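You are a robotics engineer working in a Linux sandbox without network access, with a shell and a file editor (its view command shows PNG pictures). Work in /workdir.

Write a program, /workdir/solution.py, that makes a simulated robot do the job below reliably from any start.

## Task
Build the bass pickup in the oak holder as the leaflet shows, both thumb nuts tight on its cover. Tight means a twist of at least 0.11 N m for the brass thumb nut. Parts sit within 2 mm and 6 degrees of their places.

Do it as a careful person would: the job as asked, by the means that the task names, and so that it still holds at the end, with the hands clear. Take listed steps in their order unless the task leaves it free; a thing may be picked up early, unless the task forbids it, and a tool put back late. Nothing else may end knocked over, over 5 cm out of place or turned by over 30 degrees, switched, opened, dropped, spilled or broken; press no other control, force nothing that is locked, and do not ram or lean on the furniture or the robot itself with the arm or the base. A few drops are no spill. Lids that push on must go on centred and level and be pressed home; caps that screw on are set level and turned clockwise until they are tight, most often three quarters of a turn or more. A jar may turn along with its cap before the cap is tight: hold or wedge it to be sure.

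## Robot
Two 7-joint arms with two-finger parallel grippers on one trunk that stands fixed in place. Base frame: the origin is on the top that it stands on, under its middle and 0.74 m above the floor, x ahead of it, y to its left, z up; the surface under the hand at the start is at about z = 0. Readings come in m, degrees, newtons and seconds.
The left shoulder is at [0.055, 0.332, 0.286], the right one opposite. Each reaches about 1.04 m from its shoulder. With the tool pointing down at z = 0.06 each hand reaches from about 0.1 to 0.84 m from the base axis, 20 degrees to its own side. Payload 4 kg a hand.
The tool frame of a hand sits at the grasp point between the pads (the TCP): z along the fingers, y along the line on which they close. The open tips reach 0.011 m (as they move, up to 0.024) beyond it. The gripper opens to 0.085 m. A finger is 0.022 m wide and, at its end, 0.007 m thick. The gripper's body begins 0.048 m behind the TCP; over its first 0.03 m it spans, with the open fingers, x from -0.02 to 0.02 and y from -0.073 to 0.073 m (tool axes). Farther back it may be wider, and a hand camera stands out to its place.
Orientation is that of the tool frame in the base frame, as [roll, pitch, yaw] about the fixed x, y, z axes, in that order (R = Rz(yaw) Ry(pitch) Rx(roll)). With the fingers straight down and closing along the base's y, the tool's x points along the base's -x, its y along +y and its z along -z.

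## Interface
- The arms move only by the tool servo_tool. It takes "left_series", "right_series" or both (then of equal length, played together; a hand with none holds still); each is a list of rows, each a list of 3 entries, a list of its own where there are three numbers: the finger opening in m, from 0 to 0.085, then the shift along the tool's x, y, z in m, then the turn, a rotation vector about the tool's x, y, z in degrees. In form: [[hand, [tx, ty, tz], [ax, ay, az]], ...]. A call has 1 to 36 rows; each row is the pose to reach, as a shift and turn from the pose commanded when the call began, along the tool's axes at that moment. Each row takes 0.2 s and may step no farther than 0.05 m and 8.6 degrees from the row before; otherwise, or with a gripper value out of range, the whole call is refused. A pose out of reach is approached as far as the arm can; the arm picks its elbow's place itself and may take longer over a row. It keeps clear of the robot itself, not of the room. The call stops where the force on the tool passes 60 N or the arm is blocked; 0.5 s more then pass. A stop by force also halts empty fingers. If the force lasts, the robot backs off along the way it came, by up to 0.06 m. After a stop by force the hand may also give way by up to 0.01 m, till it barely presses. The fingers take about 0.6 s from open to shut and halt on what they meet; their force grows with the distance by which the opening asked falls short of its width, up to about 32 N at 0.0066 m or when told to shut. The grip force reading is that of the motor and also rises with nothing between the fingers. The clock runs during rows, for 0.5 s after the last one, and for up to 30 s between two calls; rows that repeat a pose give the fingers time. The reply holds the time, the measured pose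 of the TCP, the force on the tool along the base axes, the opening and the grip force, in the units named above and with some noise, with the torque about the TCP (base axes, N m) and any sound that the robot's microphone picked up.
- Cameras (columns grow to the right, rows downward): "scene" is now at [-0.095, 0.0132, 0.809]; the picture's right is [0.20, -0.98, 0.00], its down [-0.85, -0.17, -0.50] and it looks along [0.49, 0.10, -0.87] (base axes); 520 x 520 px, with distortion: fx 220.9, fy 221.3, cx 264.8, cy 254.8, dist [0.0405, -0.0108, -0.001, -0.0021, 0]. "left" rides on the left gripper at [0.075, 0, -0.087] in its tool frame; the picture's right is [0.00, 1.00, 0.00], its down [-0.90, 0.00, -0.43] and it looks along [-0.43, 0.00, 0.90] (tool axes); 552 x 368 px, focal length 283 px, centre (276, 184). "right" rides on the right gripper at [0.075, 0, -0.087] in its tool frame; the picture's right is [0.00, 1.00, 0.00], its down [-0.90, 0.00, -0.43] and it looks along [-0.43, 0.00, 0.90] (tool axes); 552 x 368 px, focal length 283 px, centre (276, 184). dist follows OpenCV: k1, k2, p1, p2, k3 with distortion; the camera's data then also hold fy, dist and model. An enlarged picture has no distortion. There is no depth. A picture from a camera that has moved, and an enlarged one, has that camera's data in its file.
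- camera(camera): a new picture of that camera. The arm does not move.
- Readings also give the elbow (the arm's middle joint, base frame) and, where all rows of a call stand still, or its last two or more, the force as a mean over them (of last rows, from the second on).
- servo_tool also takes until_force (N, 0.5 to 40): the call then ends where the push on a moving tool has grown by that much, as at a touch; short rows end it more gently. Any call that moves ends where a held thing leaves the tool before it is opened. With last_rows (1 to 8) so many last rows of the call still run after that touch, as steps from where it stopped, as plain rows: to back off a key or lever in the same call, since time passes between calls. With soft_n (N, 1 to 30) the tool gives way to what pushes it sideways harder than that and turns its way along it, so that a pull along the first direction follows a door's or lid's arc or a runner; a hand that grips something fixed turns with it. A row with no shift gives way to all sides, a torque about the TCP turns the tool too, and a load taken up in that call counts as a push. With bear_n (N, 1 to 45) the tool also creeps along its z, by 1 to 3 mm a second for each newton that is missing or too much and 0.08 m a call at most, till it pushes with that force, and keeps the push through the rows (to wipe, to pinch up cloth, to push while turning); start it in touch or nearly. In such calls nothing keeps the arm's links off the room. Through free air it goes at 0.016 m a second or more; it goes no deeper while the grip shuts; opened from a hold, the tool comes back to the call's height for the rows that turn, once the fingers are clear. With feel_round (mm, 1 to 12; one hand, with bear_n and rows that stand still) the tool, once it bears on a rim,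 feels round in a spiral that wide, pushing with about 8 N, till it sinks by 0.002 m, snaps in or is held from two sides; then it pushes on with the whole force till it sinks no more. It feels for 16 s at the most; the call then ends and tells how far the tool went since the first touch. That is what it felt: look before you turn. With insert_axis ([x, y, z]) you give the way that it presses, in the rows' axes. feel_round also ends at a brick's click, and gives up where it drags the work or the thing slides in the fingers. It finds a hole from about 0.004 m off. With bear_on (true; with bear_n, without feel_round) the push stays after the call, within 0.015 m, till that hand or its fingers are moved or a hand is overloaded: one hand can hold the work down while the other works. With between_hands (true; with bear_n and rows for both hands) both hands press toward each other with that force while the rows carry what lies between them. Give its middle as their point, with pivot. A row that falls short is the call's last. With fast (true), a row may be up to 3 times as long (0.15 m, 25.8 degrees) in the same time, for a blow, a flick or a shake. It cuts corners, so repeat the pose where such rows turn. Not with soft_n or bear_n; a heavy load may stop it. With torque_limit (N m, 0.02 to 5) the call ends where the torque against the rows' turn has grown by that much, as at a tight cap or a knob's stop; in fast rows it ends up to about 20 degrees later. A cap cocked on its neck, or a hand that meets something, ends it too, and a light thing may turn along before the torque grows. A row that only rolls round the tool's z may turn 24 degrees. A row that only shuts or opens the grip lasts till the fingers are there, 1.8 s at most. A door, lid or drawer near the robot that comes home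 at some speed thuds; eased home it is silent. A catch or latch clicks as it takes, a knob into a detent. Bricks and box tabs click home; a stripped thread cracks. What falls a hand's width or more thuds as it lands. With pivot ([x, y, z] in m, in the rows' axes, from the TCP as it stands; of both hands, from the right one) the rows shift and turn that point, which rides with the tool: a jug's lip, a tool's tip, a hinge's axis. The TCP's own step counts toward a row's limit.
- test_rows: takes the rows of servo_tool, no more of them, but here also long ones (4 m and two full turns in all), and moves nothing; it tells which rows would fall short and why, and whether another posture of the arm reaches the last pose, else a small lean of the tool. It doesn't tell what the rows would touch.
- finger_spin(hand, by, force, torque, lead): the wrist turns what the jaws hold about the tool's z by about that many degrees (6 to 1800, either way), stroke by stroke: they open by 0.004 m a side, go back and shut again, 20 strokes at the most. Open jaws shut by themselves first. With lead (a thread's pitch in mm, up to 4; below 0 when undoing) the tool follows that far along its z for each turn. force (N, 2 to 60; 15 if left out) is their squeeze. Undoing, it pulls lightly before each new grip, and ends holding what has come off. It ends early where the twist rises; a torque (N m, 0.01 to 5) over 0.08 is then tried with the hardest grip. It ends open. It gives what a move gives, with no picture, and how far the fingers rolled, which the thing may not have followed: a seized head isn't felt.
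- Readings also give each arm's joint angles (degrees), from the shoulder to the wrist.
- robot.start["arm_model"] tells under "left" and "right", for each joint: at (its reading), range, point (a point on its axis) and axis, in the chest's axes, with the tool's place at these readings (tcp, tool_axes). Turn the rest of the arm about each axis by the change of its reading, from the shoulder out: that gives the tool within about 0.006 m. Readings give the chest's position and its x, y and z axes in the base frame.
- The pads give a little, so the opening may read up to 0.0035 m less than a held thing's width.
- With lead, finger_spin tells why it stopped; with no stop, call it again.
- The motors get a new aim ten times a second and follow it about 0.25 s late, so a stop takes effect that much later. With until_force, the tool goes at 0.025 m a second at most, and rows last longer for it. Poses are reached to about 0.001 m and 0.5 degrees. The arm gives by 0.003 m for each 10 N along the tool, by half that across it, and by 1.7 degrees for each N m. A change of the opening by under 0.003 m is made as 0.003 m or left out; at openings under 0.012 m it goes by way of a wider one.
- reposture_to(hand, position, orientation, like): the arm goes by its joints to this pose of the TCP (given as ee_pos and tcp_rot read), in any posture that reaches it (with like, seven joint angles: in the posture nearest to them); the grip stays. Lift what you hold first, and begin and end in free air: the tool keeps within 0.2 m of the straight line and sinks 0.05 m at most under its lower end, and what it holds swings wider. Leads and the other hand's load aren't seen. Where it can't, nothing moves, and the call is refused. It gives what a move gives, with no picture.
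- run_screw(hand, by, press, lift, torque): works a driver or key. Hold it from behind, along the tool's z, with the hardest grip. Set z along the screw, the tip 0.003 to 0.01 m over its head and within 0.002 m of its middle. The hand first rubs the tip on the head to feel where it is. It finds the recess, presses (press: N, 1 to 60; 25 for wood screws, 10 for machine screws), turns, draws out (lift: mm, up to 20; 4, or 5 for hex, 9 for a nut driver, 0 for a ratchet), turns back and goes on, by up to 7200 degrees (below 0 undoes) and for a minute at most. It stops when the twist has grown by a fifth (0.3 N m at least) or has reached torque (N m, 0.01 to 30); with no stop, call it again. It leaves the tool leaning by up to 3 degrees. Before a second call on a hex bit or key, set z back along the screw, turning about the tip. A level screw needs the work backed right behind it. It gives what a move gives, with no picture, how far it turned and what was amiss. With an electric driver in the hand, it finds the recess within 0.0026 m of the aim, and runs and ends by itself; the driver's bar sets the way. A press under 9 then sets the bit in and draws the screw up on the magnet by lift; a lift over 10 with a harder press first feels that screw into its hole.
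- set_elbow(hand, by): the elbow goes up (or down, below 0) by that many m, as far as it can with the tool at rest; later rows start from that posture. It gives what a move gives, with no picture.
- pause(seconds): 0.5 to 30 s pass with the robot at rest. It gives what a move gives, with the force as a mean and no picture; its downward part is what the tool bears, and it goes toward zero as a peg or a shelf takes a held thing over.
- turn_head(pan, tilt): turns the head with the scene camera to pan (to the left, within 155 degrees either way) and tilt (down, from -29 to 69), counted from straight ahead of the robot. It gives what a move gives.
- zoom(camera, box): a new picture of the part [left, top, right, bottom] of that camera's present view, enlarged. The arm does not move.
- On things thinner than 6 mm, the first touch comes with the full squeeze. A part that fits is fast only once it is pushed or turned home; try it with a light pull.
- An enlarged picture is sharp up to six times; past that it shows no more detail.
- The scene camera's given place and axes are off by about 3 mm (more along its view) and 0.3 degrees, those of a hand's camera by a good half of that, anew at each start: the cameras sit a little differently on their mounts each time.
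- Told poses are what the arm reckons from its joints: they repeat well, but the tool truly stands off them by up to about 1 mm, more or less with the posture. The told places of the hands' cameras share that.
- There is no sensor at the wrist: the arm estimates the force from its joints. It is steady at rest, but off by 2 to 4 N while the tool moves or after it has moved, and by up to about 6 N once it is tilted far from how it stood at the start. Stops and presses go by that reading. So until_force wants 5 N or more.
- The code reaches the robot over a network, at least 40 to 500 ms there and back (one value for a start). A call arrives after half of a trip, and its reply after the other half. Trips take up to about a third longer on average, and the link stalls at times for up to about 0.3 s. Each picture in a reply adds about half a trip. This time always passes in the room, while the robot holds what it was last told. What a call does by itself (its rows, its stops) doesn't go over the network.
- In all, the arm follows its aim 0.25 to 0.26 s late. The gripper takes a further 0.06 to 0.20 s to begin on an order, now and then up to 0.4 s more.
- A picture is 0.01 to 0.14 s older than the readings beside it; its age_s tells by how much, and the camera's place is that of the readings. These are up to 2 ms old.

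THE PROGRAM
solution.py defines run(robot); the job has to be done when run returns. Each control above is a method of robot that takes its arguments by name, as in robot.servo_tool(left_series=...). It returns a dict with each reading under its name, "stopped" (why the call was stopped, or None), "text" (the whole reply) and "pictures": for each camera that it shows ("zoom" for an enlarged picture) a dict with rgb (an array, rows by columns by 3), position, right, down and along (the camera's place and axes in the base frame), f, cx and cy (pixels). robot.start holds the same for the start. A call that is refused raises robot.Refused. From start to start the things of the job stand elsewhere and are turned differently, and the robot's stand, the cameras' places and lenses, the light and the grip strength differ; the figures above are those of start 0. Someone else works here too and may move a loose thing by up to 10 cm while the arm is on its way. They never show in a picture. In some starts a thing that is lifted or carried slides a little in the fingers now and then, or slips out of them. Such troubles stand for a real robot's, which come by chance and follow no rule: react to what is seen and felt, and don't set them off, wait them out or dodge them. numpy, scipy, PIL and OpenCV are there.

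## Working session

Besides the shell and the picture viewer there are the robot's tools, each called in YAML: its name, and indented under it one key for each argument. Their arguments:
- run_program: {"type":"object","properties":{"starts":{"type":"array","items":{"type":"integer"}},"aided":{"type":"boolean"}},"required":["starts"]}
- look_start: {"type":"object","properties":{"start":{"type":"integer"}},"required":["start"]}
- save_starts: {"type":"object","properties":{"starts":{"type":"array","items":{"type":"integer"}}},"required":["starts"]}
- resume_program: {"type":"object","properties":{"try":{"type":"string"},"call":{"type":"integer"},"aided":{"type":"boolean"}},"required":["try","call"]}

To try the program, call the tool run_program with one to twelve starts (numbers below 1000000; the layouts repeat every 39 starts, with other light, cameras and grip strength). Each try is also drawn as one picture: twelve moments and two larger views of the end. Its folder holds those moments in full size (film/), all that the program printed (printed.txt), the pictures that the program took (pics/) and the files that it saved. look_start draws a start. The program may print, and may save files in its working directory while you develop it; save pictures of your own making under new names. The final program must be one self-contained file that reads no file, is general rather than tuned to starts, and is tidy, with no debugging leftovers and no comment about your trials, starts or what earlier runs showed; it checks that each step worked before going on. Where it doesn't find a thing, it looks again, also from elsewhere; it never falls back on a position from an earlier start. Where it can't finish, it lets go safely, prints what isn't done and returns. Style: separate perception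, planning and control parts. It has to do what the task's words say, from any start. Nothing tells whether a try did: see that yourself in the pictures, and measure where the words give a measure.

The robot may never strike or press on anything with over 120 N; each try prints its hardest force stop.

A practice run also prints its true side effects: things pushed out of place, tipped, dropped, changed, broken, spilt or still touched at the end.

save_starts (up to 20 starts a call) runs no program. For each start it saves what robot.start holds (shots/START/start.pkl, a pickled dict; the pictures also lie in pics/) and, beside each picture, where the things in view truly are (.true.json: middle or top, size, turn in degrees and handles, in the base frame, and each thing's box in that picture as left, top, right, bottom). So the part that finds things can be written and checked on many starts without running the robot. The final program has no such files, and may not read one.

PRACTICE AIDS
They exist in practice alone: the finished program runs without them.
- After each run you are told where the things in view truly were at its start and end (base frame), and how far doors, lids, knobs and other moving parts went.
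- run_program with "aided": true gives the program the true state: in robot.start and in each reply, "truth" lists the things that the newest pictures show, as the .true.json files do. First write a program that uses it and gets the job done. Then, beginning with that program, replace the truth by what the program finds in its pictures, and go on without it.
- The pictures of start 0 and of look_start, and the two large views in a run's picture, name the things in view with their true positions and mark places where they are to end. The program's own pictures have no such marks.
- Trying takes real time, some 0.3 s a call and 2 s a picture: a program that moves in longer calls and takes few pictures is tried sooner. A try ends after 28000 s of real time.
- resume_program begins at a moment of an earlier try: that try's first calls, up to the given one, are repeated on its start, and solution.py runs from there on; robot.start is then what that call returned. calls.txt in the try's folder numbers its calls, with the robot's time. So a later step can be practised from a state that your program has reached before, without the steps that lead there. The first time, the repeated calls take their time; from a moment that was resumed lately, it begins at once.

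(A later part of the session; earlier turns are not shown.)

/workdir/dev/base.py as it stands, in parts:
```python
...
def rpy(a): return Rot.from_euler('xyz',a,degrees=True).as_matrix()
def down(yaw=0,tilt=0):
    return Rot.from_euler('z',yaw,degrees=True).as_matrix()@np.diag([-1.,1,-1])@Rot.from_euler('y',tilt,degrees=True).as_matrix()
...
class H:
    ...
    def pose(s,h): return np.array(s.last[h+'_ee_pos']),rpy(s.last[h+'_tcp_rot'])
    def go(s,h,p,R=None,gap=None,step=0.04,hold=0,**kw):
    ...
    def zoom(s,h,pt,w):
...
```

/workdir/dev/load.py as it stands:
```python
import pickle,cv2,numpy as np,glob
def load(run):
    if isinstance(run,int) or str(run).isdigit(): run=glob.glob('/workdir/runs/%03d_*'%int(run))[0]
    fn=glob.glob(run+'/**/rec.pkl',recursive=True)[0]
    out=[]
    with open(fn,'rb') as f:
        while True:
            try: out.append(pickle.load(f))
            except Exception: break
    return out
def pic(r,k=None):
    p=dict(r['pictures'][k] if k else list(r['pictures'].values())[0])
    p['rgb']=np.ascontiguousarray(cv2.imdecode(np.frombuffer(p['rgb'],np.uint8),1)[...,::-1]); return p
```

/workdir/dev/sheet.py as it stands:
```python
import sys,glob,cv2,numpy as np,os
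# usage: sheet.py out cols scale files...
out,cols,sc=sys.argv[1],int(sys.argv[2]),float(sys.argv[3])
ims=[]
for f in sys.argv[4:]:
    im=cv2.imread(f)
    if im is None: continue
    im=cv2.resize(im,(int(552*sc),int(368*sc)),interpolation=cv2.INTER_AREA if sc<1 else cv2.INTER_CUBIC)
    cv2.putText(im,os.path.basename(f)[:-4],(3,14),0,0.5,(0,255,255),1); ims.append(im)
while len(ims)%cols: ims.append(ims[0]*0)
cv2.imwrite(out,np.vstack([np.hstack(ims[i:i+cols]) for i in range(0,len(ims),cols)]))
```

View /tmp/a.png

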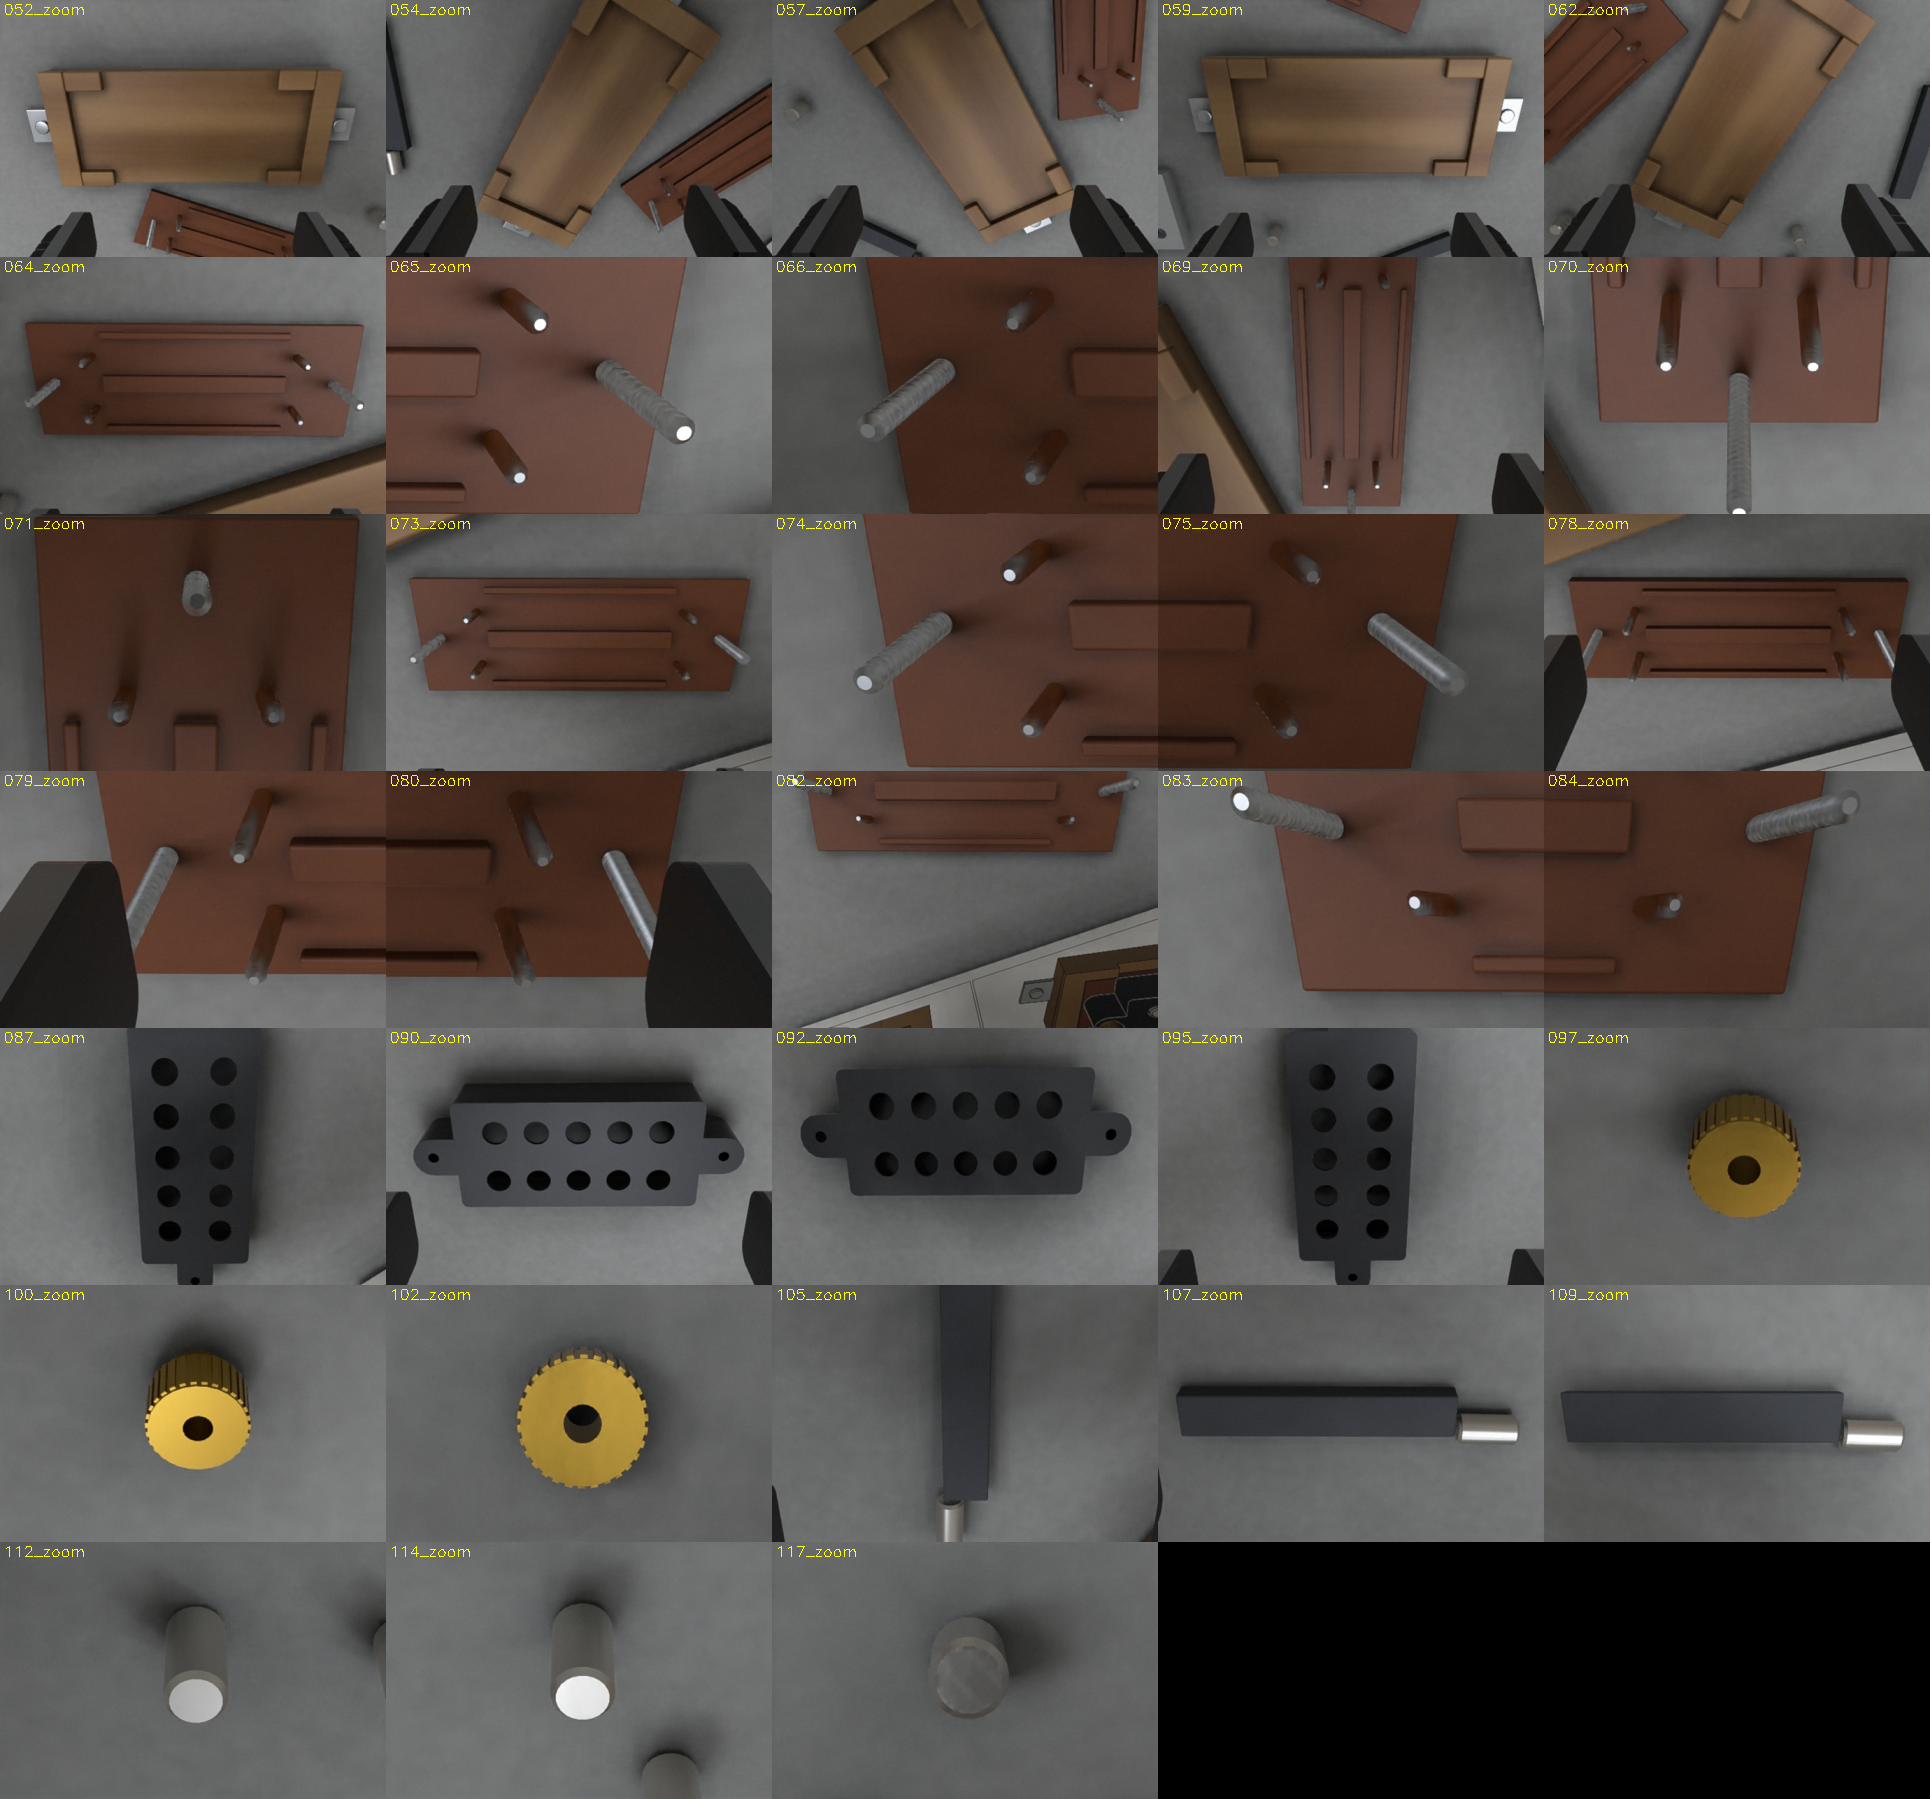

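```bash
cd /workdir; cat > dev/meas.py <<'E'
import sys; sys.path.insert(0,'/workdir/dev')
from load import *
from scipy.spatial.transform import Rotation as Rot
from scipy.optimize import least_squares
from scipy import ndimage as ndi
def rz(a): a=np.radians(a); return np.array([[np.cos(a),-np.sin(a),0],[np.sin(a),np.cos(a),0],[0,0,1]])
class V:
    def __init__(s,p):
        s.p=p; s.im=cv2.GaussianBlur(np.sqrt(p['rgb'].astype('f4')+4),(0,0),0.8); s.A=np.array([p['right'],p['down'],p['along']]).T; s.A=Rot.from_matrix(s.A).as_matrix(); s.c=np.array(p['position'])
    def proj(s,P,cal):
        A=s.A@Rot.from_rotvec(cal[3:],degrees=True).as_matrix(); c=s.c+s.A@cal[:3]/1000
        q=(P-c)@A; return np.stack([s.p['cx']+s.p['f']*q[...,0]/q[...,2],s.p['cy']+s.p['f']*q[...,1]/q[...,2]],-1)
    def ortho(s,cal,c,yaw,z,L,W,res=0.2):
        a=np.arange(-L/2,L/2,res)+res/2;b=-(np.arange(-W/2,W/2,res)+res/2);A,B=np.meshgrid(a,b)
        P=(np.stack([A,B,A*0+z],-1)@rz(yaw).T+[c[0],c[1],0])/1000; uv=s.proj(P,cal).astype('f4')-.5
        return cv2.remap(s.p['rgb'],uv[...,0],uv[...,1],1)
def seg(a,b,n=12):
    a,b=np.array(a,float),np.array(b,float);t=(np.arange(n)+.5)/n; d=(b-a)/np.linalg.norm(b-a)
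    return np.c_[a+t[:,None]*(b-a),np.tile(d,(n,1))]
def circ(x,y,z,r,n=16,a0=0,a1=360):
    t=np.radians(a0+(a1-a0)*(np.arange(n)+.5)/n); return np.c_[x+r*np.cos(t),y+r*np.sin(t),t*0+z,-np.sin(t),np.cos(t),t*0]
def fit(groups,par,free,radii=(2.5,1.2,.6,.4,.4),draw=None):
    # groups: list of (views, modelfn(par)->Nx6 in world mm)
    calk=['cx','cy','cz','ax','ay','az']
    def cal(p): return np.array([p[k] for k in calk])
    for rad in radii:
        obs=[]
        for gi,(views,fn) in enumerate(groups):
            M=fn(par)
            for v in views:
                uv=v.proj(M[:,:3]/1000,cal(par)); t=v.proj((M[:,:3]+M[:,3:]*.1)/1000,cal(par))-uv
                t/=np.linalg.norm(t,axis=1)[:,None]; n=np.c_[t[:,1],-t[:,0]]
                sc=v.p['f']/np.linalg.norm(M[:,:3]/1000-v.c,axis=1).mean()/1000; R=max(2.5,rad*sc); d=np.arange(-R-1,R+1.01,.5)
                S=uv[:,None]+d[None,:,None]*n[:,None]-.5
                pr=sum(cv2.remap(v.im,(S[...,0]+k*t[:,:1]).astype('f4'),(S[...,1]+k*t[:,1:]).astype('f4'),1) for k in(-2,0,2))/3
                g=np.linalg.norm(pr[:,2:]-pr[:,:-2],axis=2); d=d[1:-1]; i=g[:,1:-1].argmax(1)+1; j=np.arange(len(i))
                a,b,c=g[j,i-1],g[j,i],g[j,i+1]; off=d[i]+.25*(a-c)/np.minimum(a-2*b+c,-1e-6)
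                ok=(b>0.2)&(b>=a)&(b>=c)&(uv[:,0]>R+3)&(uv[:,0]<549-R)&(uv[:,1]>R+3)&(uv[:,1]<365-R)
                obs.append((gi,v,ok,uv+off[:,None]*n,n,sc))
        def res(x):
            p=dict(par);p.update(zip(free,x)); Ms=[fn(p) for _,fn in groups]
            return np.concatenate([(((v.proj(Ms[gi][:,:3]/1000,cal(p))-e)*n).sum(1)/sc)[ok] for gi,v,ok,e,n,sc in obs])
        r=least_squares(res,[par[k] for k in free],loss='cauchy',f_scale=rad/4,max_nfev=25); par.update(zip(free,r.x))
    print({k:round(float(par[k]),2) for k in free},'med',np.median(abs(r.fun)).round(3),len(r.fun))
    if draw:
        ims=[]
        for gi,v,ok,e,n,sc in obs:
            im=np.clip((v.p['rgb']/255.)**.7*255,0,255).astype('u1')
            for u in v.proj(groups[gi][1](par)[:,:3]/1000,cal(par)):
                if abs(u).max()<2000: cv2.circle(im,tuple(((u-.5)*16).astype(int).tolist()),16,(0,255,0),-1,cv2.LINE_AA,4)
            ims.append(im)
        while len(ims)%3: ims.append(ims[0]*0)
        cv2.imwrite(draw,np.vstack([np.hstack(ims[i:i+3]) for i in range(0,len(ims),3)])[...,::-1])
    return par
def place(M,x,y,a): R=rz(a); return np.c_[M[:,:3]@R.T+[x,y,0],M[:,3:]@R.T]
def views(run):
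    out={};key=None
    for n,name,kw,r,t in load(run):
        if name=='note:view': key=tuple(kw['c'][:2])
        if name=='zoom' and key: out.setdefault(key,[]).append(V(pic(r)))
    return out
E
cat > /tmp/m1.py <<'E'
import sys; sys.path.insert(0,'/workdir/dev')
from meas import *
W=views(6); print({k:len(v) for k,v in W.items()})
cv=W[(0.402,-0.153)]; nv=W[(0.243,-0.182)]; mv=W[(0.215,0.025)]; pv=W[(0.435,0.107)]
def cover(p):
    z=p['ch'];M=[circ(i*p['pitch'],j*p['row'],z,p['cr']) for i in range(-2,3) for j in(-1,1)]
    M+=[circ(j*p['stud'],0,z,p['sr']) for j in(-1,1)]
    M+=[seg((-45,j*p['cw'],z),(45,j*p['cw'],z)) for j in(-1,1)]+[seg((i*p['cl'],j*12,z),(i*p['cl'],j*22,z),4) for j in(-1,1) for i in(-1,1)]
    M+=[circ(p['stud'],0,z,p['lr'],8,-90,90),circ(-p['stud'],0,z,p['lr'],8,90,270)]
    return place(np.vstack(M),p['c_x'],p['c_y'],p['c_a'])
def nut(p): return place(np.vstack([circ(0,0,p['nh'],p['nr']),circ(0,0,p['nh'],p['nR'])]),p['n_x'],p['n_y'],0)
def rect(l,w,z,n=12,x=0,y=0,m=1): return np.vstack([seg((x-l+m,y+j*w,z),(x+l-m,y+j*w,z),n) for j in(-1,1)]+[seg((x+j*l,y-w+m,z),(x+j*l,y+w-m,z),max(2,int(n*w/l))) for j in(-1,1)])
def mag(p): return place(rect(p['ml'],p['mw'],p['mh']),p['m_x'],p['m_y'],p['m_a'])
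def plate(p): return place(rect(p['pl'],p['pw'],p['ph'],20),p['p_x'],p['p_y'],p['p_a'])
par=dict(cx=0,cy=0,cz=0,ax=0,ay=0,az=0,ch=24,pitch=18,row=12,cr=5.4,stud=63,sr=2.3,cw=26,cl=54,lr=9,c_x=402,c_y=-153,c_a=-40,nh=12,nr=2.1,nR=7.3,n_x=243,n_y=-182,ml=43.5,mw=7.5,mh=6.5,m_x=210,m_y=35,m_a=-63,pl=74,pw=26,ph=4,p_x=435,p_y=107,p_a=-110)
G=[(cv,cover),(nv,nut),(mv,mag),(pv,plate)]
fit(G,par,['cx','cy','cz','ax','ay','az','c_x','c_y','c_a','n_x','n_y','m_x','m_y','m_a','p_x','p_y','p_a'],(3,2,1.5))
fit(G,par,[k for k in par if k not in('mh',)],(1.5,1,.6,.5),draw='/tmp/a.png')
import pickle; pickle.dump(par,open('/tmp/par.pkl','wb'))
cal=np.array([par[k] for k in ['cx','cy','cz','ax','ay','az']])
hv=W[(0.33,0.08)]
ims=[]
for z in (10,16,22): ims.append(np.vstack([v.ortho(cal,(329,82),90,z,240,100,0.4) for v in (hv[0],hv[3],hv[1])]))
cv2.imwrite('/tmp/b.png',np.hstack(ims)[...,::-1])
E
python3 /tmp/m1.py
```

```text
{(0.33, 0.08): 5, (0.435, 0.107): 15, (0.402, -0.153): 4, (0.243, -0.182): 3, (0.215, 0.025): 3, (0.224, 0.171): 3, (0.259, 0.29): 2, (0.139, 0.186): 4}
{'cx': -0.46, 'cy': 1.24, 'cz': -3.39, 'ax': 0.07, 'ay': -0.05, 'az': -0.06, 'c_x': 402.12, 'c_y': -152.57, 'c_a': -39.62, 'n_x': 243.12, 'n_y': -182.35, 'm_x': 209.89, 'm_y': 34.5, 'm_a': -62.99, 'p_x': 435.07, 'p_y': 106.8, 'p_a': -110.27} med 0.173 1386
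{'cx': -0.56, 'cy': 1.5, 'cz': -2.98, 'ax': 0.23, 'ay': -0.03, 'az': -0.1, 'ch': 22.99, 'pitch': 17.93, 'row': 11.95, 'cr': 5.33, 'stud': 63.91, 'sr': 2.19, 'cw': 26.15, 'cl': 53.93, 'lr': 8.92, 'c_x': 402.1, 'c_y': -152.61, 'c_a': -39.57, 'nh': 11.51, 'nr': 2.27, 'nR': 7.68, 'n_x': 243.15, 'n_y': -182.34, 'ml': 43.2, 'mw': 7.54, 'm_x': 209.85, 'm_y': 34.69, 'm_a': -62.98, 'pl': 74.16, 'pw': 26.35, 'ph': 3.51, 'p_x': 434.76, 'p_y': 106.89, 'p_a': -110.25} med 0.088 1383
```

View /tmp/b.png

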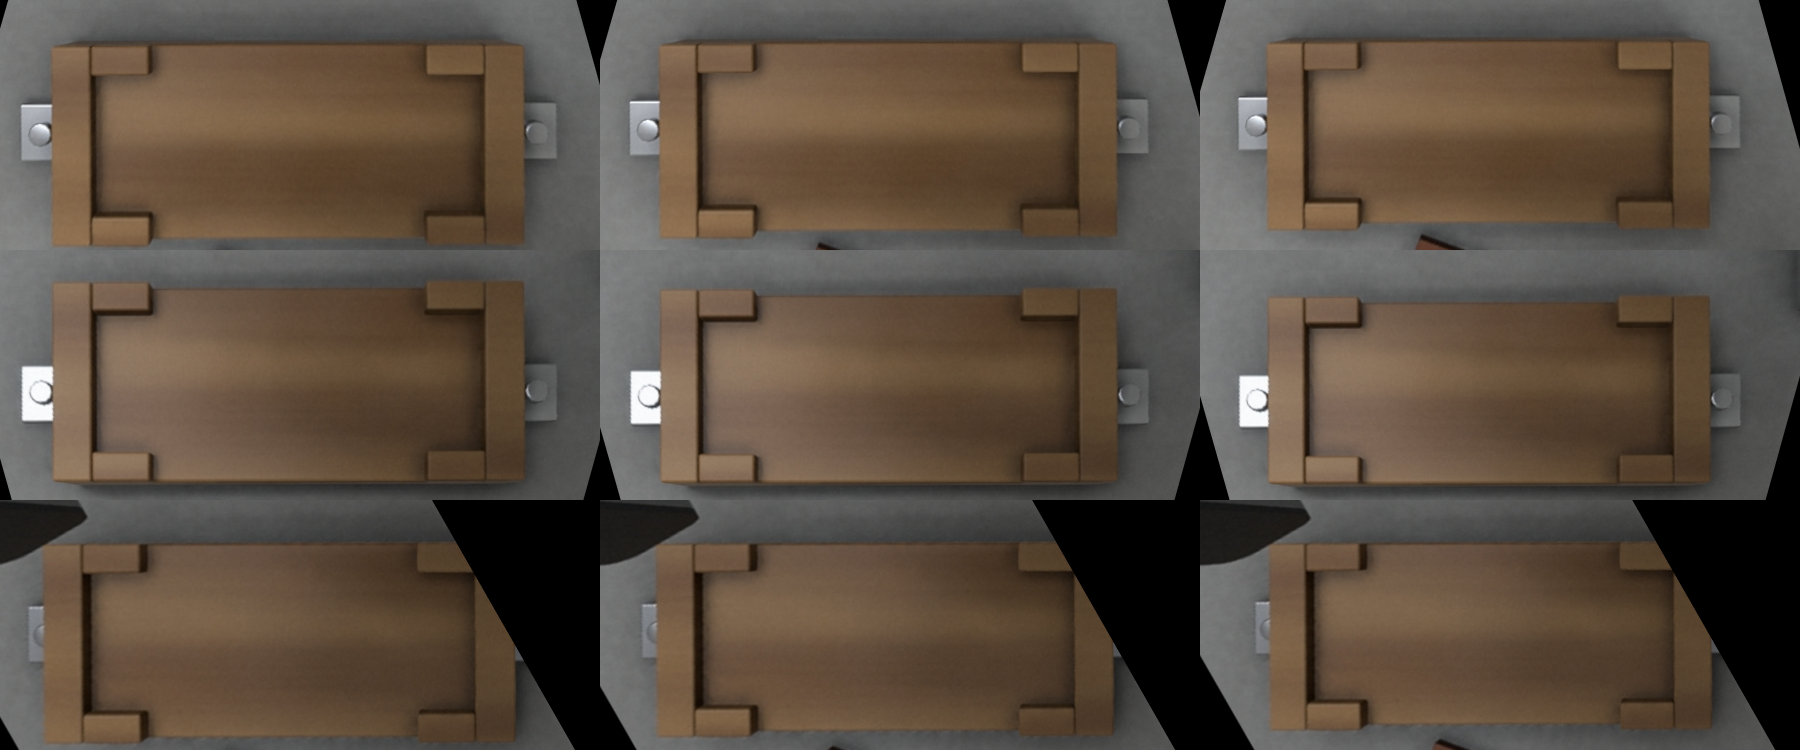

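```bash
cd /workdir; cat > /tmp/m2.py <<'E'
exec(open('/tmp/m1.py').read().split('par=dict')[0])
import pickle; par=pickle.load(open('/tmp/par.pkl','rb'))
G=[(cv,cover),(nv,nut),(mv,mag),(pv,plate)]
par.update(nh=12,ch=23.6)
fit(G,par,[k for k in par if k not in('nh',)],(1,.6,.5))
hv=W[(0.33,0.08)]
def holder(p):
    z=p['hh'];M=[seg((i*p['hl'],-33,z),(i*p['hl'],33,z)) for i in(-1,1)]+[seg((i*p['il'],-24,z),(i*p['il'],24,z)) for i in(-1,1)]
    M+=[seg((i*56,j*p['iw'],z),(i*72,j*p['iw'],z),6) for i in(-1,1) for j in(-1,1)]
    M+=[seg((i*56,j*p['hw'],z),(i*86,j*p['hw'],z),6) for i in(-1,1) for j in(-1,1)]
    M+=[seg((i*p['sl'],j*28,z),(i*p['sl'],j*35,z),4) for i in(-1,1) for j in(-1,1)]
    M+=[seg((-48,j*p['hw'],p['fz']),(48,j*p['hw'],p['fz']),12) for j in(-1,1)]
    return place(np.vstack(M),p['h_x'],p['h_y'],p['h_a'])
par.update(hh=22,hl=88,il=74.5,iw=26.7,hw=37,sl=53,fz=16,h_x=329,h_y=80,h_a=90)
fit([(hv,holder)],par,['h_x','h_y','h_a'],(3,2,1.5))
fit([(hv,holder)],par,['hh','hl','il','iw','hw','sl','fz','h_x','h_y','h_a'],(1.5,1,.7),draw='/tmp/a.png')
def pins(p):
    M=[circ(i*p['px'],j*p['py'],p['pz'],p['pr'],12) for i in(-1,1) for j in(-1,1)]+[circ(i*p['sx'],0,p['sz'],p['tr'],12) for i in(-1,1)]
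    M+=[circ(i*p['sx'],0,p['ph'],p['sR'],12) for i in(-1,1)]+[rect(p['rl'],p['rw'],p['rz'],m=.5)]+[rect(p['rl'],p['ow'],p['rz'],y=j*p['oy'],m=.5) for j in(-1,1)]
    return place(np.vstack(M),p['p_x'],p['p_y'],p['p_a'])
par.update(px=46,py=12,pz=22,pr=.9,sx=64,sz=38,tr=1,sR=2,rl=41,rw=4,rz=6.5,ow=1.2,oy=21.3)
best=None
fit([(pv,pins)],par,['px','py','pz','sx','sz','rl','rw','rz','ow','oy'],(2.5,2,1.5,1,.7))
fit([(pv,pins)],par,['px','py','pz','pr','sx','sz','tr','sR','rl','rw','rz','ow','oy'],(.7,.5,.4),draw='/tmp/b.png')
ov=W[(0.224,0.171)]
def pole(p): return place(np.vstack([circ(0,0,p['oh'],p['or']),circ(0,0,p['o2'],p['oR'],24),circ(0,0,1,p['oR'],24)]),p['o_x'],p['o_y'],0)
par.update(oh=19,o2=18,oR=4.75,o_x=224,o_y=171);par['or']=3.9
fit([(ov,pole)],par,['oh','or','o2','oR','o_x','o_y'],(.6,.4,.3,.3))
pickle.dump(par,open('/tmp/par2.pkl','wb'))
cal=np.array([par[k] for k in ['cx','cy','cz','ax','ay','az']])
L=load(6)
cc=[V(dict(json.load(open(f'runs/004_start0/pics/{n}_zoom.json')),rgb=cv2.imread(f'runs/004_start0/pics/{n}_zoom.png')[...,::-1].copy())) for n in('035','036') for json in [__import__('json')]]
def coil(p):
    z=14;M=[circ(i*18,0,z,p['kr']) for i in range(-2,3)]+[circ(i*p['kx'],0,z,p['ks']) for i in(-1,1)]+[rect(p['kl'],p['kw'],z,m=7)]
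    return place(np.vstack(M),p['k_x'],p['k_y'],p['k_a'])
p2=dict(par,cx=0,cy=0,cz=0,ax=0,ay=0,az=0,kr=5,kx=46,ks=2.2,kl=51,kw=11.5,k_x=541,k_y=365,k_a=-73)
fit([(cc,coil)],p2,['k_x','k_y','k_a','cz'],(3,2,1.5,1))
fit([(cc,coil)],p2,['k_x','k_y','k_a','cz','kr','kx','ks','kl','kw'],(1,.5,.3))
E
python3 /tmp/m2.py; python3 -c "
import cv2
a=cv2.imread('/tmp/b.png');cv2.imwrite('/tmp/b.png',a[:368*3])"
```

```text
{(0.33, 0.08): 5, (0.435, 0.107): 15, (0.402, -0.153): 4, (0.243, -0.182): 3, (0.215, 0.025): 3, (0.224, 0.171): 3, (0.259, 0.29): 2, (0.139, 0.186): 4}
{'cx': -0.56, 'cy': 1.71, 'cz': -3.42, 'ax': 0.23, 'ay': -0.03, 'az': -0.1, 'ch': 23.48, 'pitch': 17.93, 'row': 11.95, 'cr': 5.33, 'stud': 63.91, 'sr': 2.19, 'cw': 26.15, 'cl': 53.93, 'lr': 8.93, 'c_x': 402.1, 'c_y': -152.61, 'c_a': -39.57, 'nr': 2.27, 'nR': 7.68, 'n_x': 243.15, 'n_y': -182.34, 'ml': 43.2, 'mw': 7.54, 'mh': 6.98, 'm_x': 209.86, 'm_y': 34.69, 'm_a': -62.98, 'pl': 74.15, 'pw': 26.35, 'ph': 3.99, 'p_x': 434.76, 'p_y': 106.89, 'p_a': -110.24} med 0.086 1383
{'h_x': 334.01, 'h_y': 77.11, 'h_a': 90.26} med 0.319 554
{'hh': 20.47, 'hl': 89.49, 'il': 74.56, 'iw': 26.96, 'hw': 37.56, 'sl': 52.77, 'fz': 15.42, 'h_x': 334.07, 'h_y': 77.23, 'h_a': 90.19} med 0.177 624
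{'px': 45.92, 'py': 11.99, 'pz': 24.04, 'sx': 63.97, 'sz': 37.99, 'rl': 41.65, 'rw': 3.58, 'rz': 7.13, 'ow': 0.0, 'oy': 20.38} med 0.146 1247
{'px': 45.88, 'py': 11.99, 'pz': 24.13, 'pr': 0.81, 'sx': 63.82, 'sz': 38.27, 'tr': 0.98, 'sR': 1.47, 'rl': 41.64, 'rw': 3.56, 'rz': 7.17, 'ow': 0.0, 'oy': 20.39} med 0.112 1204
{'oh': 19.22, 'or': 3.92, 'o2': 17.96, 'oR': 4.66, 'o_x': 223.9, 'o_y': 170.91} med 0.101 129
{'k_x': 538.32, 'k_y': 366.21, 'k_a': -73.04, 'cz': 0.81} med 0.065 195
{'k_x': 538.33, 'k_y': 366.22, 'k_a': -73.05, 'cz': 0.93, 'kr': 4.93, 'kx': 45.98, 'ks': 2.18, 'kl': 51.01, 'kw': 11.45} med 0.021 200
```

View /tmp/b.png

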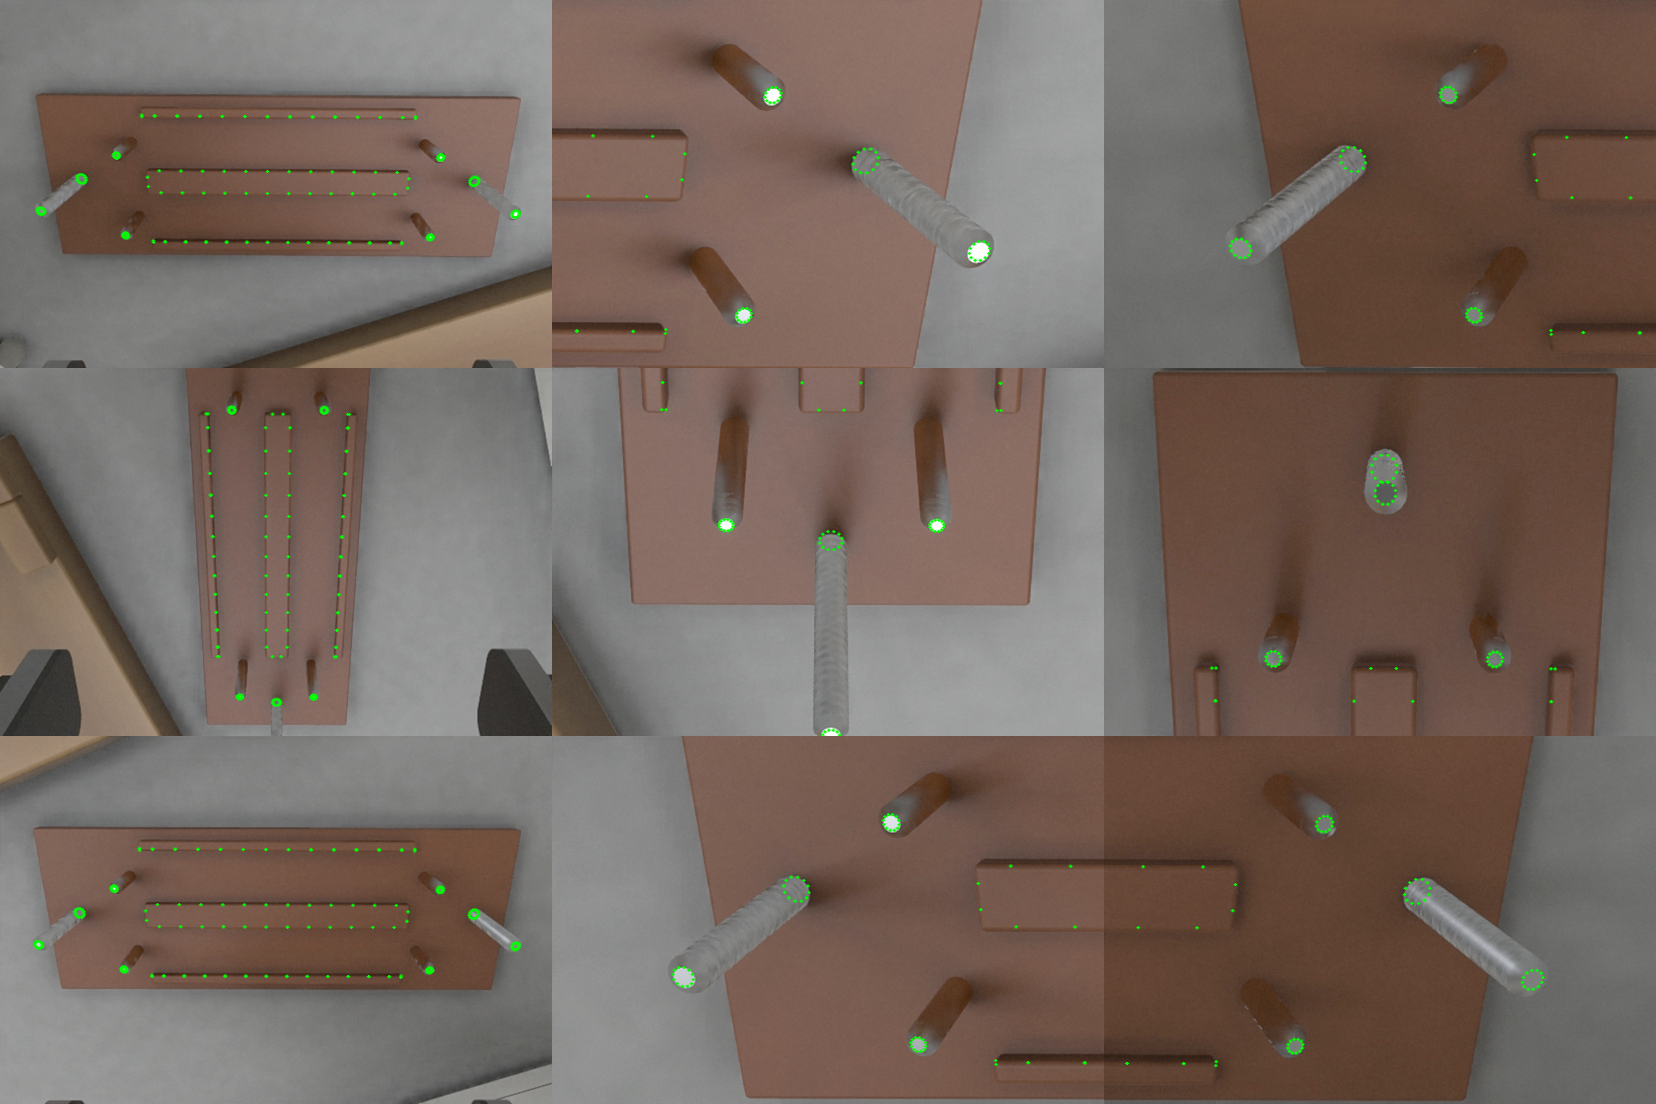

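```bash
cd /workdir
cat > /tmp/k.py <<'E'
import sys; sys.path.insert(0,'/workdir/dev')
from load import *
from base import *
def fk(m,q,chest):
    R=np.eye(3);t=np.array(chest,float);J=[];P=[]
    for p,a,d in zip(m['point'],m['axis'],np.radians(np.array(q)-m['at'])):
        a=np.array(a)/np.linalg.norm(a);p=np.array(p);P.append(R@p+t);J.append(R@a)
        Q=Rot.from_rotvec(a*d).as_matrix();t=t+R@(p-Q@p);R=R@Q
    tcp=R@m['tcp']+t
    return tcp,R@np.array(m['tool_axes']).T,np.array([np.r_[np.cross(a,tcp-p),a] for a,p in zip(J,P)]).T,np.array(P)
for run in (5,6):
    L=load(run);st=L[0][3];m=st['arm_model']['right'];prev=st
    for n,name,kw,r,t in L[1:]:
        if name not in('servo_tool','reposture_to'):continue
        q=np.array(r['right_joint angles']);p,R,J,P=fk(m,q,st['chest position'])
        e=(p-r['right_ee_pos'])*1000; er=Rot.from_matrix(R.T@rpy(r['right_tcp_rot'])).as_rotvec(degrees=True)
        q0=np.array(prev['right_joint angles']); 
        if name=='servo_tool' and abs(q-q0).max()>15:
            p0,R0,_,_=fk(m,q0,st['chest position']);w=Rot.from_matrix(R@R0.T).as_rotvec();qq=q0.copy()
            for i in range(1,41):
                pp,RR,JJ,PP=fk(m,qq,st['chest position'])
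                d=np.r_[p0+(p-p0)*i/40-pp,Rot.from_matrix(Rot.from_rotvec(w*i/40).as_matrix()@R0@RR.T).as_rotvec()]
                qq=qq+np.degrees(np.linalg.pinv(JJ)@d)
            print(n,len(kw['right_series']),e.round(1),er.round(1),'q0',q0.round(0),'q',q.round(0),'diff',(q-qq).round(0),'elb',((P[3]-fk(m,qq,st['chest position'])[3][3])*1000).round(0))
        prev=r
E
python3 /tmp/k.py | cut -c1-260 | sed 's/  */ /g'
```

```text
1 7 [1.2 0.2 0.5] [ 0.1 0.1 -0. ] q0 [ 47. 23. -1. 81. 0. 76. 132.] q [ 40. 28. -2. 129. 2. 23. 138.] diff [-1. 0. -1. -0. 1. -0. -1.] elb [ 1. -1. -0.]
42 5 [ 0.3 -0.2 0.3] [-0. -0. -0.1] q0 [ 38. 32. -4. 130. 7. 18. 132.] q [ 31. 10. -11. 118. 2. 52. 136.] diff [-2. 0. -3. -0. 1. 0. -1.] elb [ 2. -2. -0.]
43 9 [-0.2 0.4 0.2] [ 0. -0. 0.] q0 [ 31. 10. -11. 118. 2. 52. 136.] q [ 40. 3. -11. 115. 1. 62. 68.] diff [-1. 0. -1. -0. 0. 0. -0.] elb [ 0. -0. -0.]
45 13 [0.2 0.2 0.4] [ 0. -0. 0.1] q0 [ 40. 3. -11. 115. 1. 62. 68.] q [ 43. 3. -8. 115. 0. 62. -20.] diff [-1. 0. -1. -0. 0. 0. -0.] elb [ 0. -0. -0.]
47 7 [-0.3 -0.3 0.3] [0.1 0. 0. ] q0 [ 43. 3. -8. 115. 0. 62. -20.] q [ 41. 10. 4. 112. -19. 76. -39.] diff [ 4. -0. 5. 0. -1. 0. 1.] elb [-3. 4. 0.]
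49 5 [0.4 0.2 0.2] [-0. -0. 0.] q0 [ 41. 10. 4. 112. -19. 76. -39.] q [ 30. 22. 5. 102. -28. 99. -28.] diff [-0. 0. -0. -0. 0. -0. -0.] elb [ 0. -0. 0.]
51 14 [ 0.5 -0.4 0.6] [0. 0. 0.] q0 [ 30. 22. 5. 102. -28. 99. -28.] q [ 34. 5. -11. 103. 1. 72. 35.] diff [-1. 0. -1. -0. 0. -0. -0.] elb [ 0. -0. -0.]
52 14 [ 0.2 -0.1 -0.3] [-0. -0.1 -0. ] q0 [ 34. 5. -11. 103. 1. 72. 35.] q [ 27. 5. -18. 103. 2. 72. 135.] diff [-1. 0. -1. -0. 0. 0. -0.] elb [ 1. -1. -0.]
1 15 [0.4 0.3 0.1] [0.1 0. 0. ] q0 [ 47. 23. -1. 81. 0. 76. 132.] q [ 39. 45. 15. 81. -29. 103. 73.] diff [ 0. 0. 0. 0. -0. 0. 0.] elb [-0. 1. -0.]
4 14 [ 0.5 0. -0.3] [0. 0. 0.] q0 [ 39. 45. 15. 81. -29. 103. 73.] q [ 24. 46. -11. 80. -18. 97. 150.] diff [-1. 0. -1. -0. 1. -0. -1.] elb [ 2. -3. -1.]
10 25 [ 0.4 -0.3 -0. ] [-0.1 -0. -0.1] q0 [ 24. 46. -11. 80. -18. 97. 150.] q [ 49. 49. 35. 82. -37. 109. -7.] diff [-2. -1. -3. -0. 1. -1. -2.] elb [ 4. -9. 5.]
13 13 [-0. -0.7 0.2] [ 0. 0. -0.1] q0 [ 49. 49. 35. 82. -37. 109. -7.] q [ 62. 18. 21. 107. -8. 56. 52.] diff [-1. -0. -2. -0. 1. -0. -1.] elb [ 2. -3. 0.]
42 13 [ 0.6 -0.2 0.3] [-0. 0. 0.] q0 [ 60. 28. 20. 115. -15. 39. 59.] q [ 51. 38. -6. 91. 5. 51. 121.] diff [-1. 0. -1. -0. 1. 0. -1.] elb [ 3. -2. -0.]
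44 9 [0.2 0.3 0.1] [0. 0. 0.] q0 [ 51. 38. -6. 91. 5. 51. 121.] q [63. 37. 10. 94. -8. 50. 70.] diff [-0. -0. -0. -0. 0. -0. -0.] elb [ 1. -1. 0.]
46 9 [ 0. -0.4 -0.1] [ 0. 0. -0.1] q0 [63. 37. 10. 94. -8. 50. 70.] q [ 73. 38. 27. 94. -21. 53. 21.] diff [ 1. 0. 1. 0. -1. 0. 1.] elb [-3. 2. -1.]
48 9 [0.9 0.2 0.5] [-0.1 -0.1 -0. ] q0 [ 73. 38. 27. 94. -21. 53. 21.] q [ 85. 41. 42. 97. -33. 55. -30.] diff [-0. -0. -0. -0. 0. -0. -0.] elb [ 1. -1. 1.]
50 9 [-0.1 0.5 0.5] [-0. 0.1 -0. ] q0 [ 85. 41. 42. 97. -33. 55. -30.] q [ 90. 47. 58. 95. -44. 63. -79.] diff [ 0. 0. 1. 0. -0. 0. 0.] elb [-1. 1. -1.]
52 6 [-0.2 0. 0.1] [ 0. 0.1 -0.1] q0 [ 90. 47. 58. 95. -44. 63. -79.] q [ 75. 53. 46. 79. -39. 65. -44.] diff [-0. -0. -0. -0. 0. -0. -0.] elb [ 0. -0. 0.]
56 13 [ 0.4 -0.4 -0. ] [ 0. -0. -0.1] q0 [ 75. 53. 46. 79. -39. 65. -44.] q [ 62. 49. 24. 76. -21. 60. 35.] diff [-0. -0. -0. -0. 0. -0. -0.] elb [ 0. -0. 0.]
60 13 [-0.7 0.3 -0.3] [-0. -0.1 -0. ] q0 [ 62. 49. 24. 76. -21. 60. 35.] q [ 47. 49. 2. 72. -1. 59. 114.] diff [ 0. -0. 0. 0. -0. 0. 0.] elb [-0. 0. -0.]
72 8 [0.1 0.3 0.1] [ 0. -0. 0.] q0 [ 42. 52. 2. 65. -2. 63. 120.] q [ 28. 26. 5. 113. -4. 42. 119.] diff [-1. -0. -1. -0. 1. -0. -1.] elb [ 1. -2. 0.]
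74 13 [ 0. -0.1 -0.2] [-0. -0. -0.1] q0 [ 28. 26. 5. 113. -4. 42. 119.] q [ 50. 30. 30. 110. -20. 46. 41.] diff [ 0. 0. 1. 0. -0. 0. 0.] elb [-1. 1. -0.]
78 13 [ 0.1 -0.1 0.2] [-0. -0.1 0. ] q0 [ 47. 21. 31. 124. -18. 39. 46.] q [ 65. 33. 55. 115. -36. 50. -30.] diff [ 0. 0. 1. 0. -0. 0. 0.] elb [-1. 2. -1.]
80 7 [-0.5 -0.4 -0.2] [0.1 0.1 0.1] q0 [ 65. 33. 55. 115. -36. 50. -30.] q [ 67. 22. 37. 144. -38. 22. 3.] diff [-0. -0. -0. -0. 0. -0. -0.] elb [ 0. -0. 0.]
82 13 [ 0.1 -0.3 -0.1] [-0. -0. 0.1] q0 [ 67. 22. 37. 144. -38. 22. 3.] q [ 54. 22. 12. 140. -13. 19. 59.] diff [ 0. 0. 0. 0. -0. 0. 0.] elb [-0. 0. -0.]
84 13 [0.2 0.6 0.1] [ 0.1 0.1 -0. ] q0 [ 54. 22. 12. 140. -13. 19. 59.] q [ 22. 24. -14. 136. 15. 21. 132.] diff [ 1. -0. 1. 0. -1. -0. 1.] elb [-1. 2. 0.]
86 9 [ 0.6 -0.4 0.4] [ 0. 0. -0.] q0 [ 22. 24. -14. 136. 15. 21. 132.] q [ 71. 32. 7. 116. -7. 33. 57.] diff [ 0. 0. 0. -0. -0. 0. 0.] elb [-0. 0. -0.]
88 13 [0.6 0.3 0.5] [-0.1 -0.1 -0.1] q0 [ 71. 32. 7. 116. -7. 33. 57.] q [ 87. 35. 33. 114. -31. 39. -8.] diff [ 1. 0. 1. 0. -1. 0. 1.] elb [-2. 1. -1.]
92 7 [-0.2 0.4 0.7] [-0.1 -0.1 0.1] q0 [ 96. 30. 32. 126. -31. 32. -14.] q [ 87. 49. 31. 83. -29. 56. -18.] diff [-0. -0. -1. -0. 0. -0. -0.] elb [ 2. -1. 1.]
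94 9 [-0.4 -0.4 -0.3] [0.1 0.1 0.1] q0 [ 87. 49. 31. 83. -29. 56. -18.] q [ 59. 50. -25. 80. 23. 55. 0.] diff [-23. 3. -41. -1. 38. 2. -28.] elb [120. -35. -11.]
96 9 [-0. 0.2 0.2] [0. 0.1 0. ] q0 [ 59. 50. -25. 80. 23. 55. 0.] q [ 44. 50. -40. 88. 37. 55. 55.] diff [ 0. -0. 0. 0. -0. -0. 0.] elb [-1. 0. 1.]
98 9 [-0.3 0.1 -0.2] [-0. 0. 0.1] q0 [ 44. 50. -40. 88. 37. 55. 55.] q [ 52. 54. -35. 74. 31. 62. 38.] diff [ 0. -0. 0. 0. -0. -0. 0.] elb [-1. 0. 0.]
100 9 [ 0.4 -0.1 0.5] [0. 0. 0.1] q0 [ 52. 54. -35. 74. 31. 62. 38.] q [ 44. 55. -49. 82. 44. 63. 87.] diff [-0. 0. -0. -0. 0. 0. -0.] elb [ 1. -0. -1.]
102 8 [-0.3 -0.3 -0.4] [-0.1 -0. -0. ] q0 [ 44. 55. -49. 82. 44. 63. 87.] q [ 31. 40. -36. 106. 32. 45. 44.] diff [ 0. -0. 0. 0. -0. -0. 0.] elb [-1. 0. 0.]
107 13 [ 0. -0.4 -0.1] [-0. 0. 0.] q0 [ 35. 40. -35. 113. 36. 38. 41.] q [ 54. 37. -10. 109. 11. 35. -27.] diff [ 0. -0. 0. 0. -0. -0. 0.] elb [-0. 0. 0.]
```

```bash
cd /workdir; cat dev/base.py > solution.py; cat >> solution.py <<'E'
def reach(g): return np.interp(g,[0,0.015,0.025,0.04,0.055,0.07,0.085],[.0241,.0243,.0238,.0226,.0199,.0161,.0108])
def run(robot):
    h=H(robot)
    def tr(*names):
        print('   T',[(t['name'][-6:],t['centre'],t['yaw'],t['tilt']) for t in h.r.camera(camera='right').get('truth',[]) if t['name'][-4:] in names and np.hypot(t['centre'][0]-h.pose('right')[0][0],t['centre'][1]-h.pose('right')[0][1])<0.09])
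    h.go('left',[0.16,0.30,0.56])
    HC=np.array([0.33407,0.07723])
    def job(name,xy,yaw,w,tipz,to,toyaw,base,opn=0.012,stop=0):
        z=tipz+reach(w)
        print('==',name)
        h.go('right',[*xy,0.11],down(yaw),gap=w+opn)
        h.go('right',[*xy,z],hold=1)
        h.go('right',[*xy,z],gap=0.0,hold=1)
        h.go('right',[*xy,0.1]); tr(name,'pole')
        h.go('right',[*to,0.1],down(toyaw)); 
        h.go('right',[*to,z+base+0.022 if name!='over' else 0.085]); tr(name)
        h.go('right',[*to,z+base+stop-0.002],step=0.002,until_force=7); tr(name)
        print('   z rel seat',round((h.pose('right')[0][2]-z-base)*1000,1))
        if name==' nut': return
        h.go('right',h.pose('right')[0],gap=w+0.005,hold=2)
        h.go('right',[*to,0.1]); tr(name,'pole')
    job('late',[0.43476,0.10689],-110.24,0.0526,0.0007,HC,-90,0.0155)
    job('gnet',[0.20986,0.03469],-62.98,0.015,0.0012,HC+[-0.012,0],-90,0.0195,opn=0.006)
    job('gnet',[0.535,-0.226],-57,0.015,0.003,HC+[0.012,0],-90,0.0195)
    job('coil',[0.139,0.186],-84,0.023,0.007,HC+[0.012,0],-90,0.0265)
    job('pole',[0.2239,0.1709],-30,0.0095,0.010,HC+[0.012,0.018],0,0.0265,stop=0.008)
    job('pole',[0.469,-0.044],0,0.0095,0.010,HC+[0.0135,-0.018],0,0.0265,stop=0.008)
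    job('over',[0.4021,-0.15261],-39.57,0.0523,0.010,HC,-90,0.0195)
    job(' nut',[0.24315,-0.18234],-30,0.0154,0.003,HC+[0,-0.064],0,0.043)
    for i in range(4):
        r=robot.finger_spin(hand='right',by=1800,force=15,torque=0.14,lead=0.7); h.last=r
        print([l for l in r['text'].split('\n') if not l.startswith(('left','chest','head'))]); tr(' nut')
    h.cmd['right']=h.pose('right')
    h.go('right',h.pose('right')[0]+[0,0,0.06],gap=0.03); h.zoom('right',[0.334,0.03,0.04],0.1)
E
cat dev/rec.py >> solution.py
```

```text
(no output)
```

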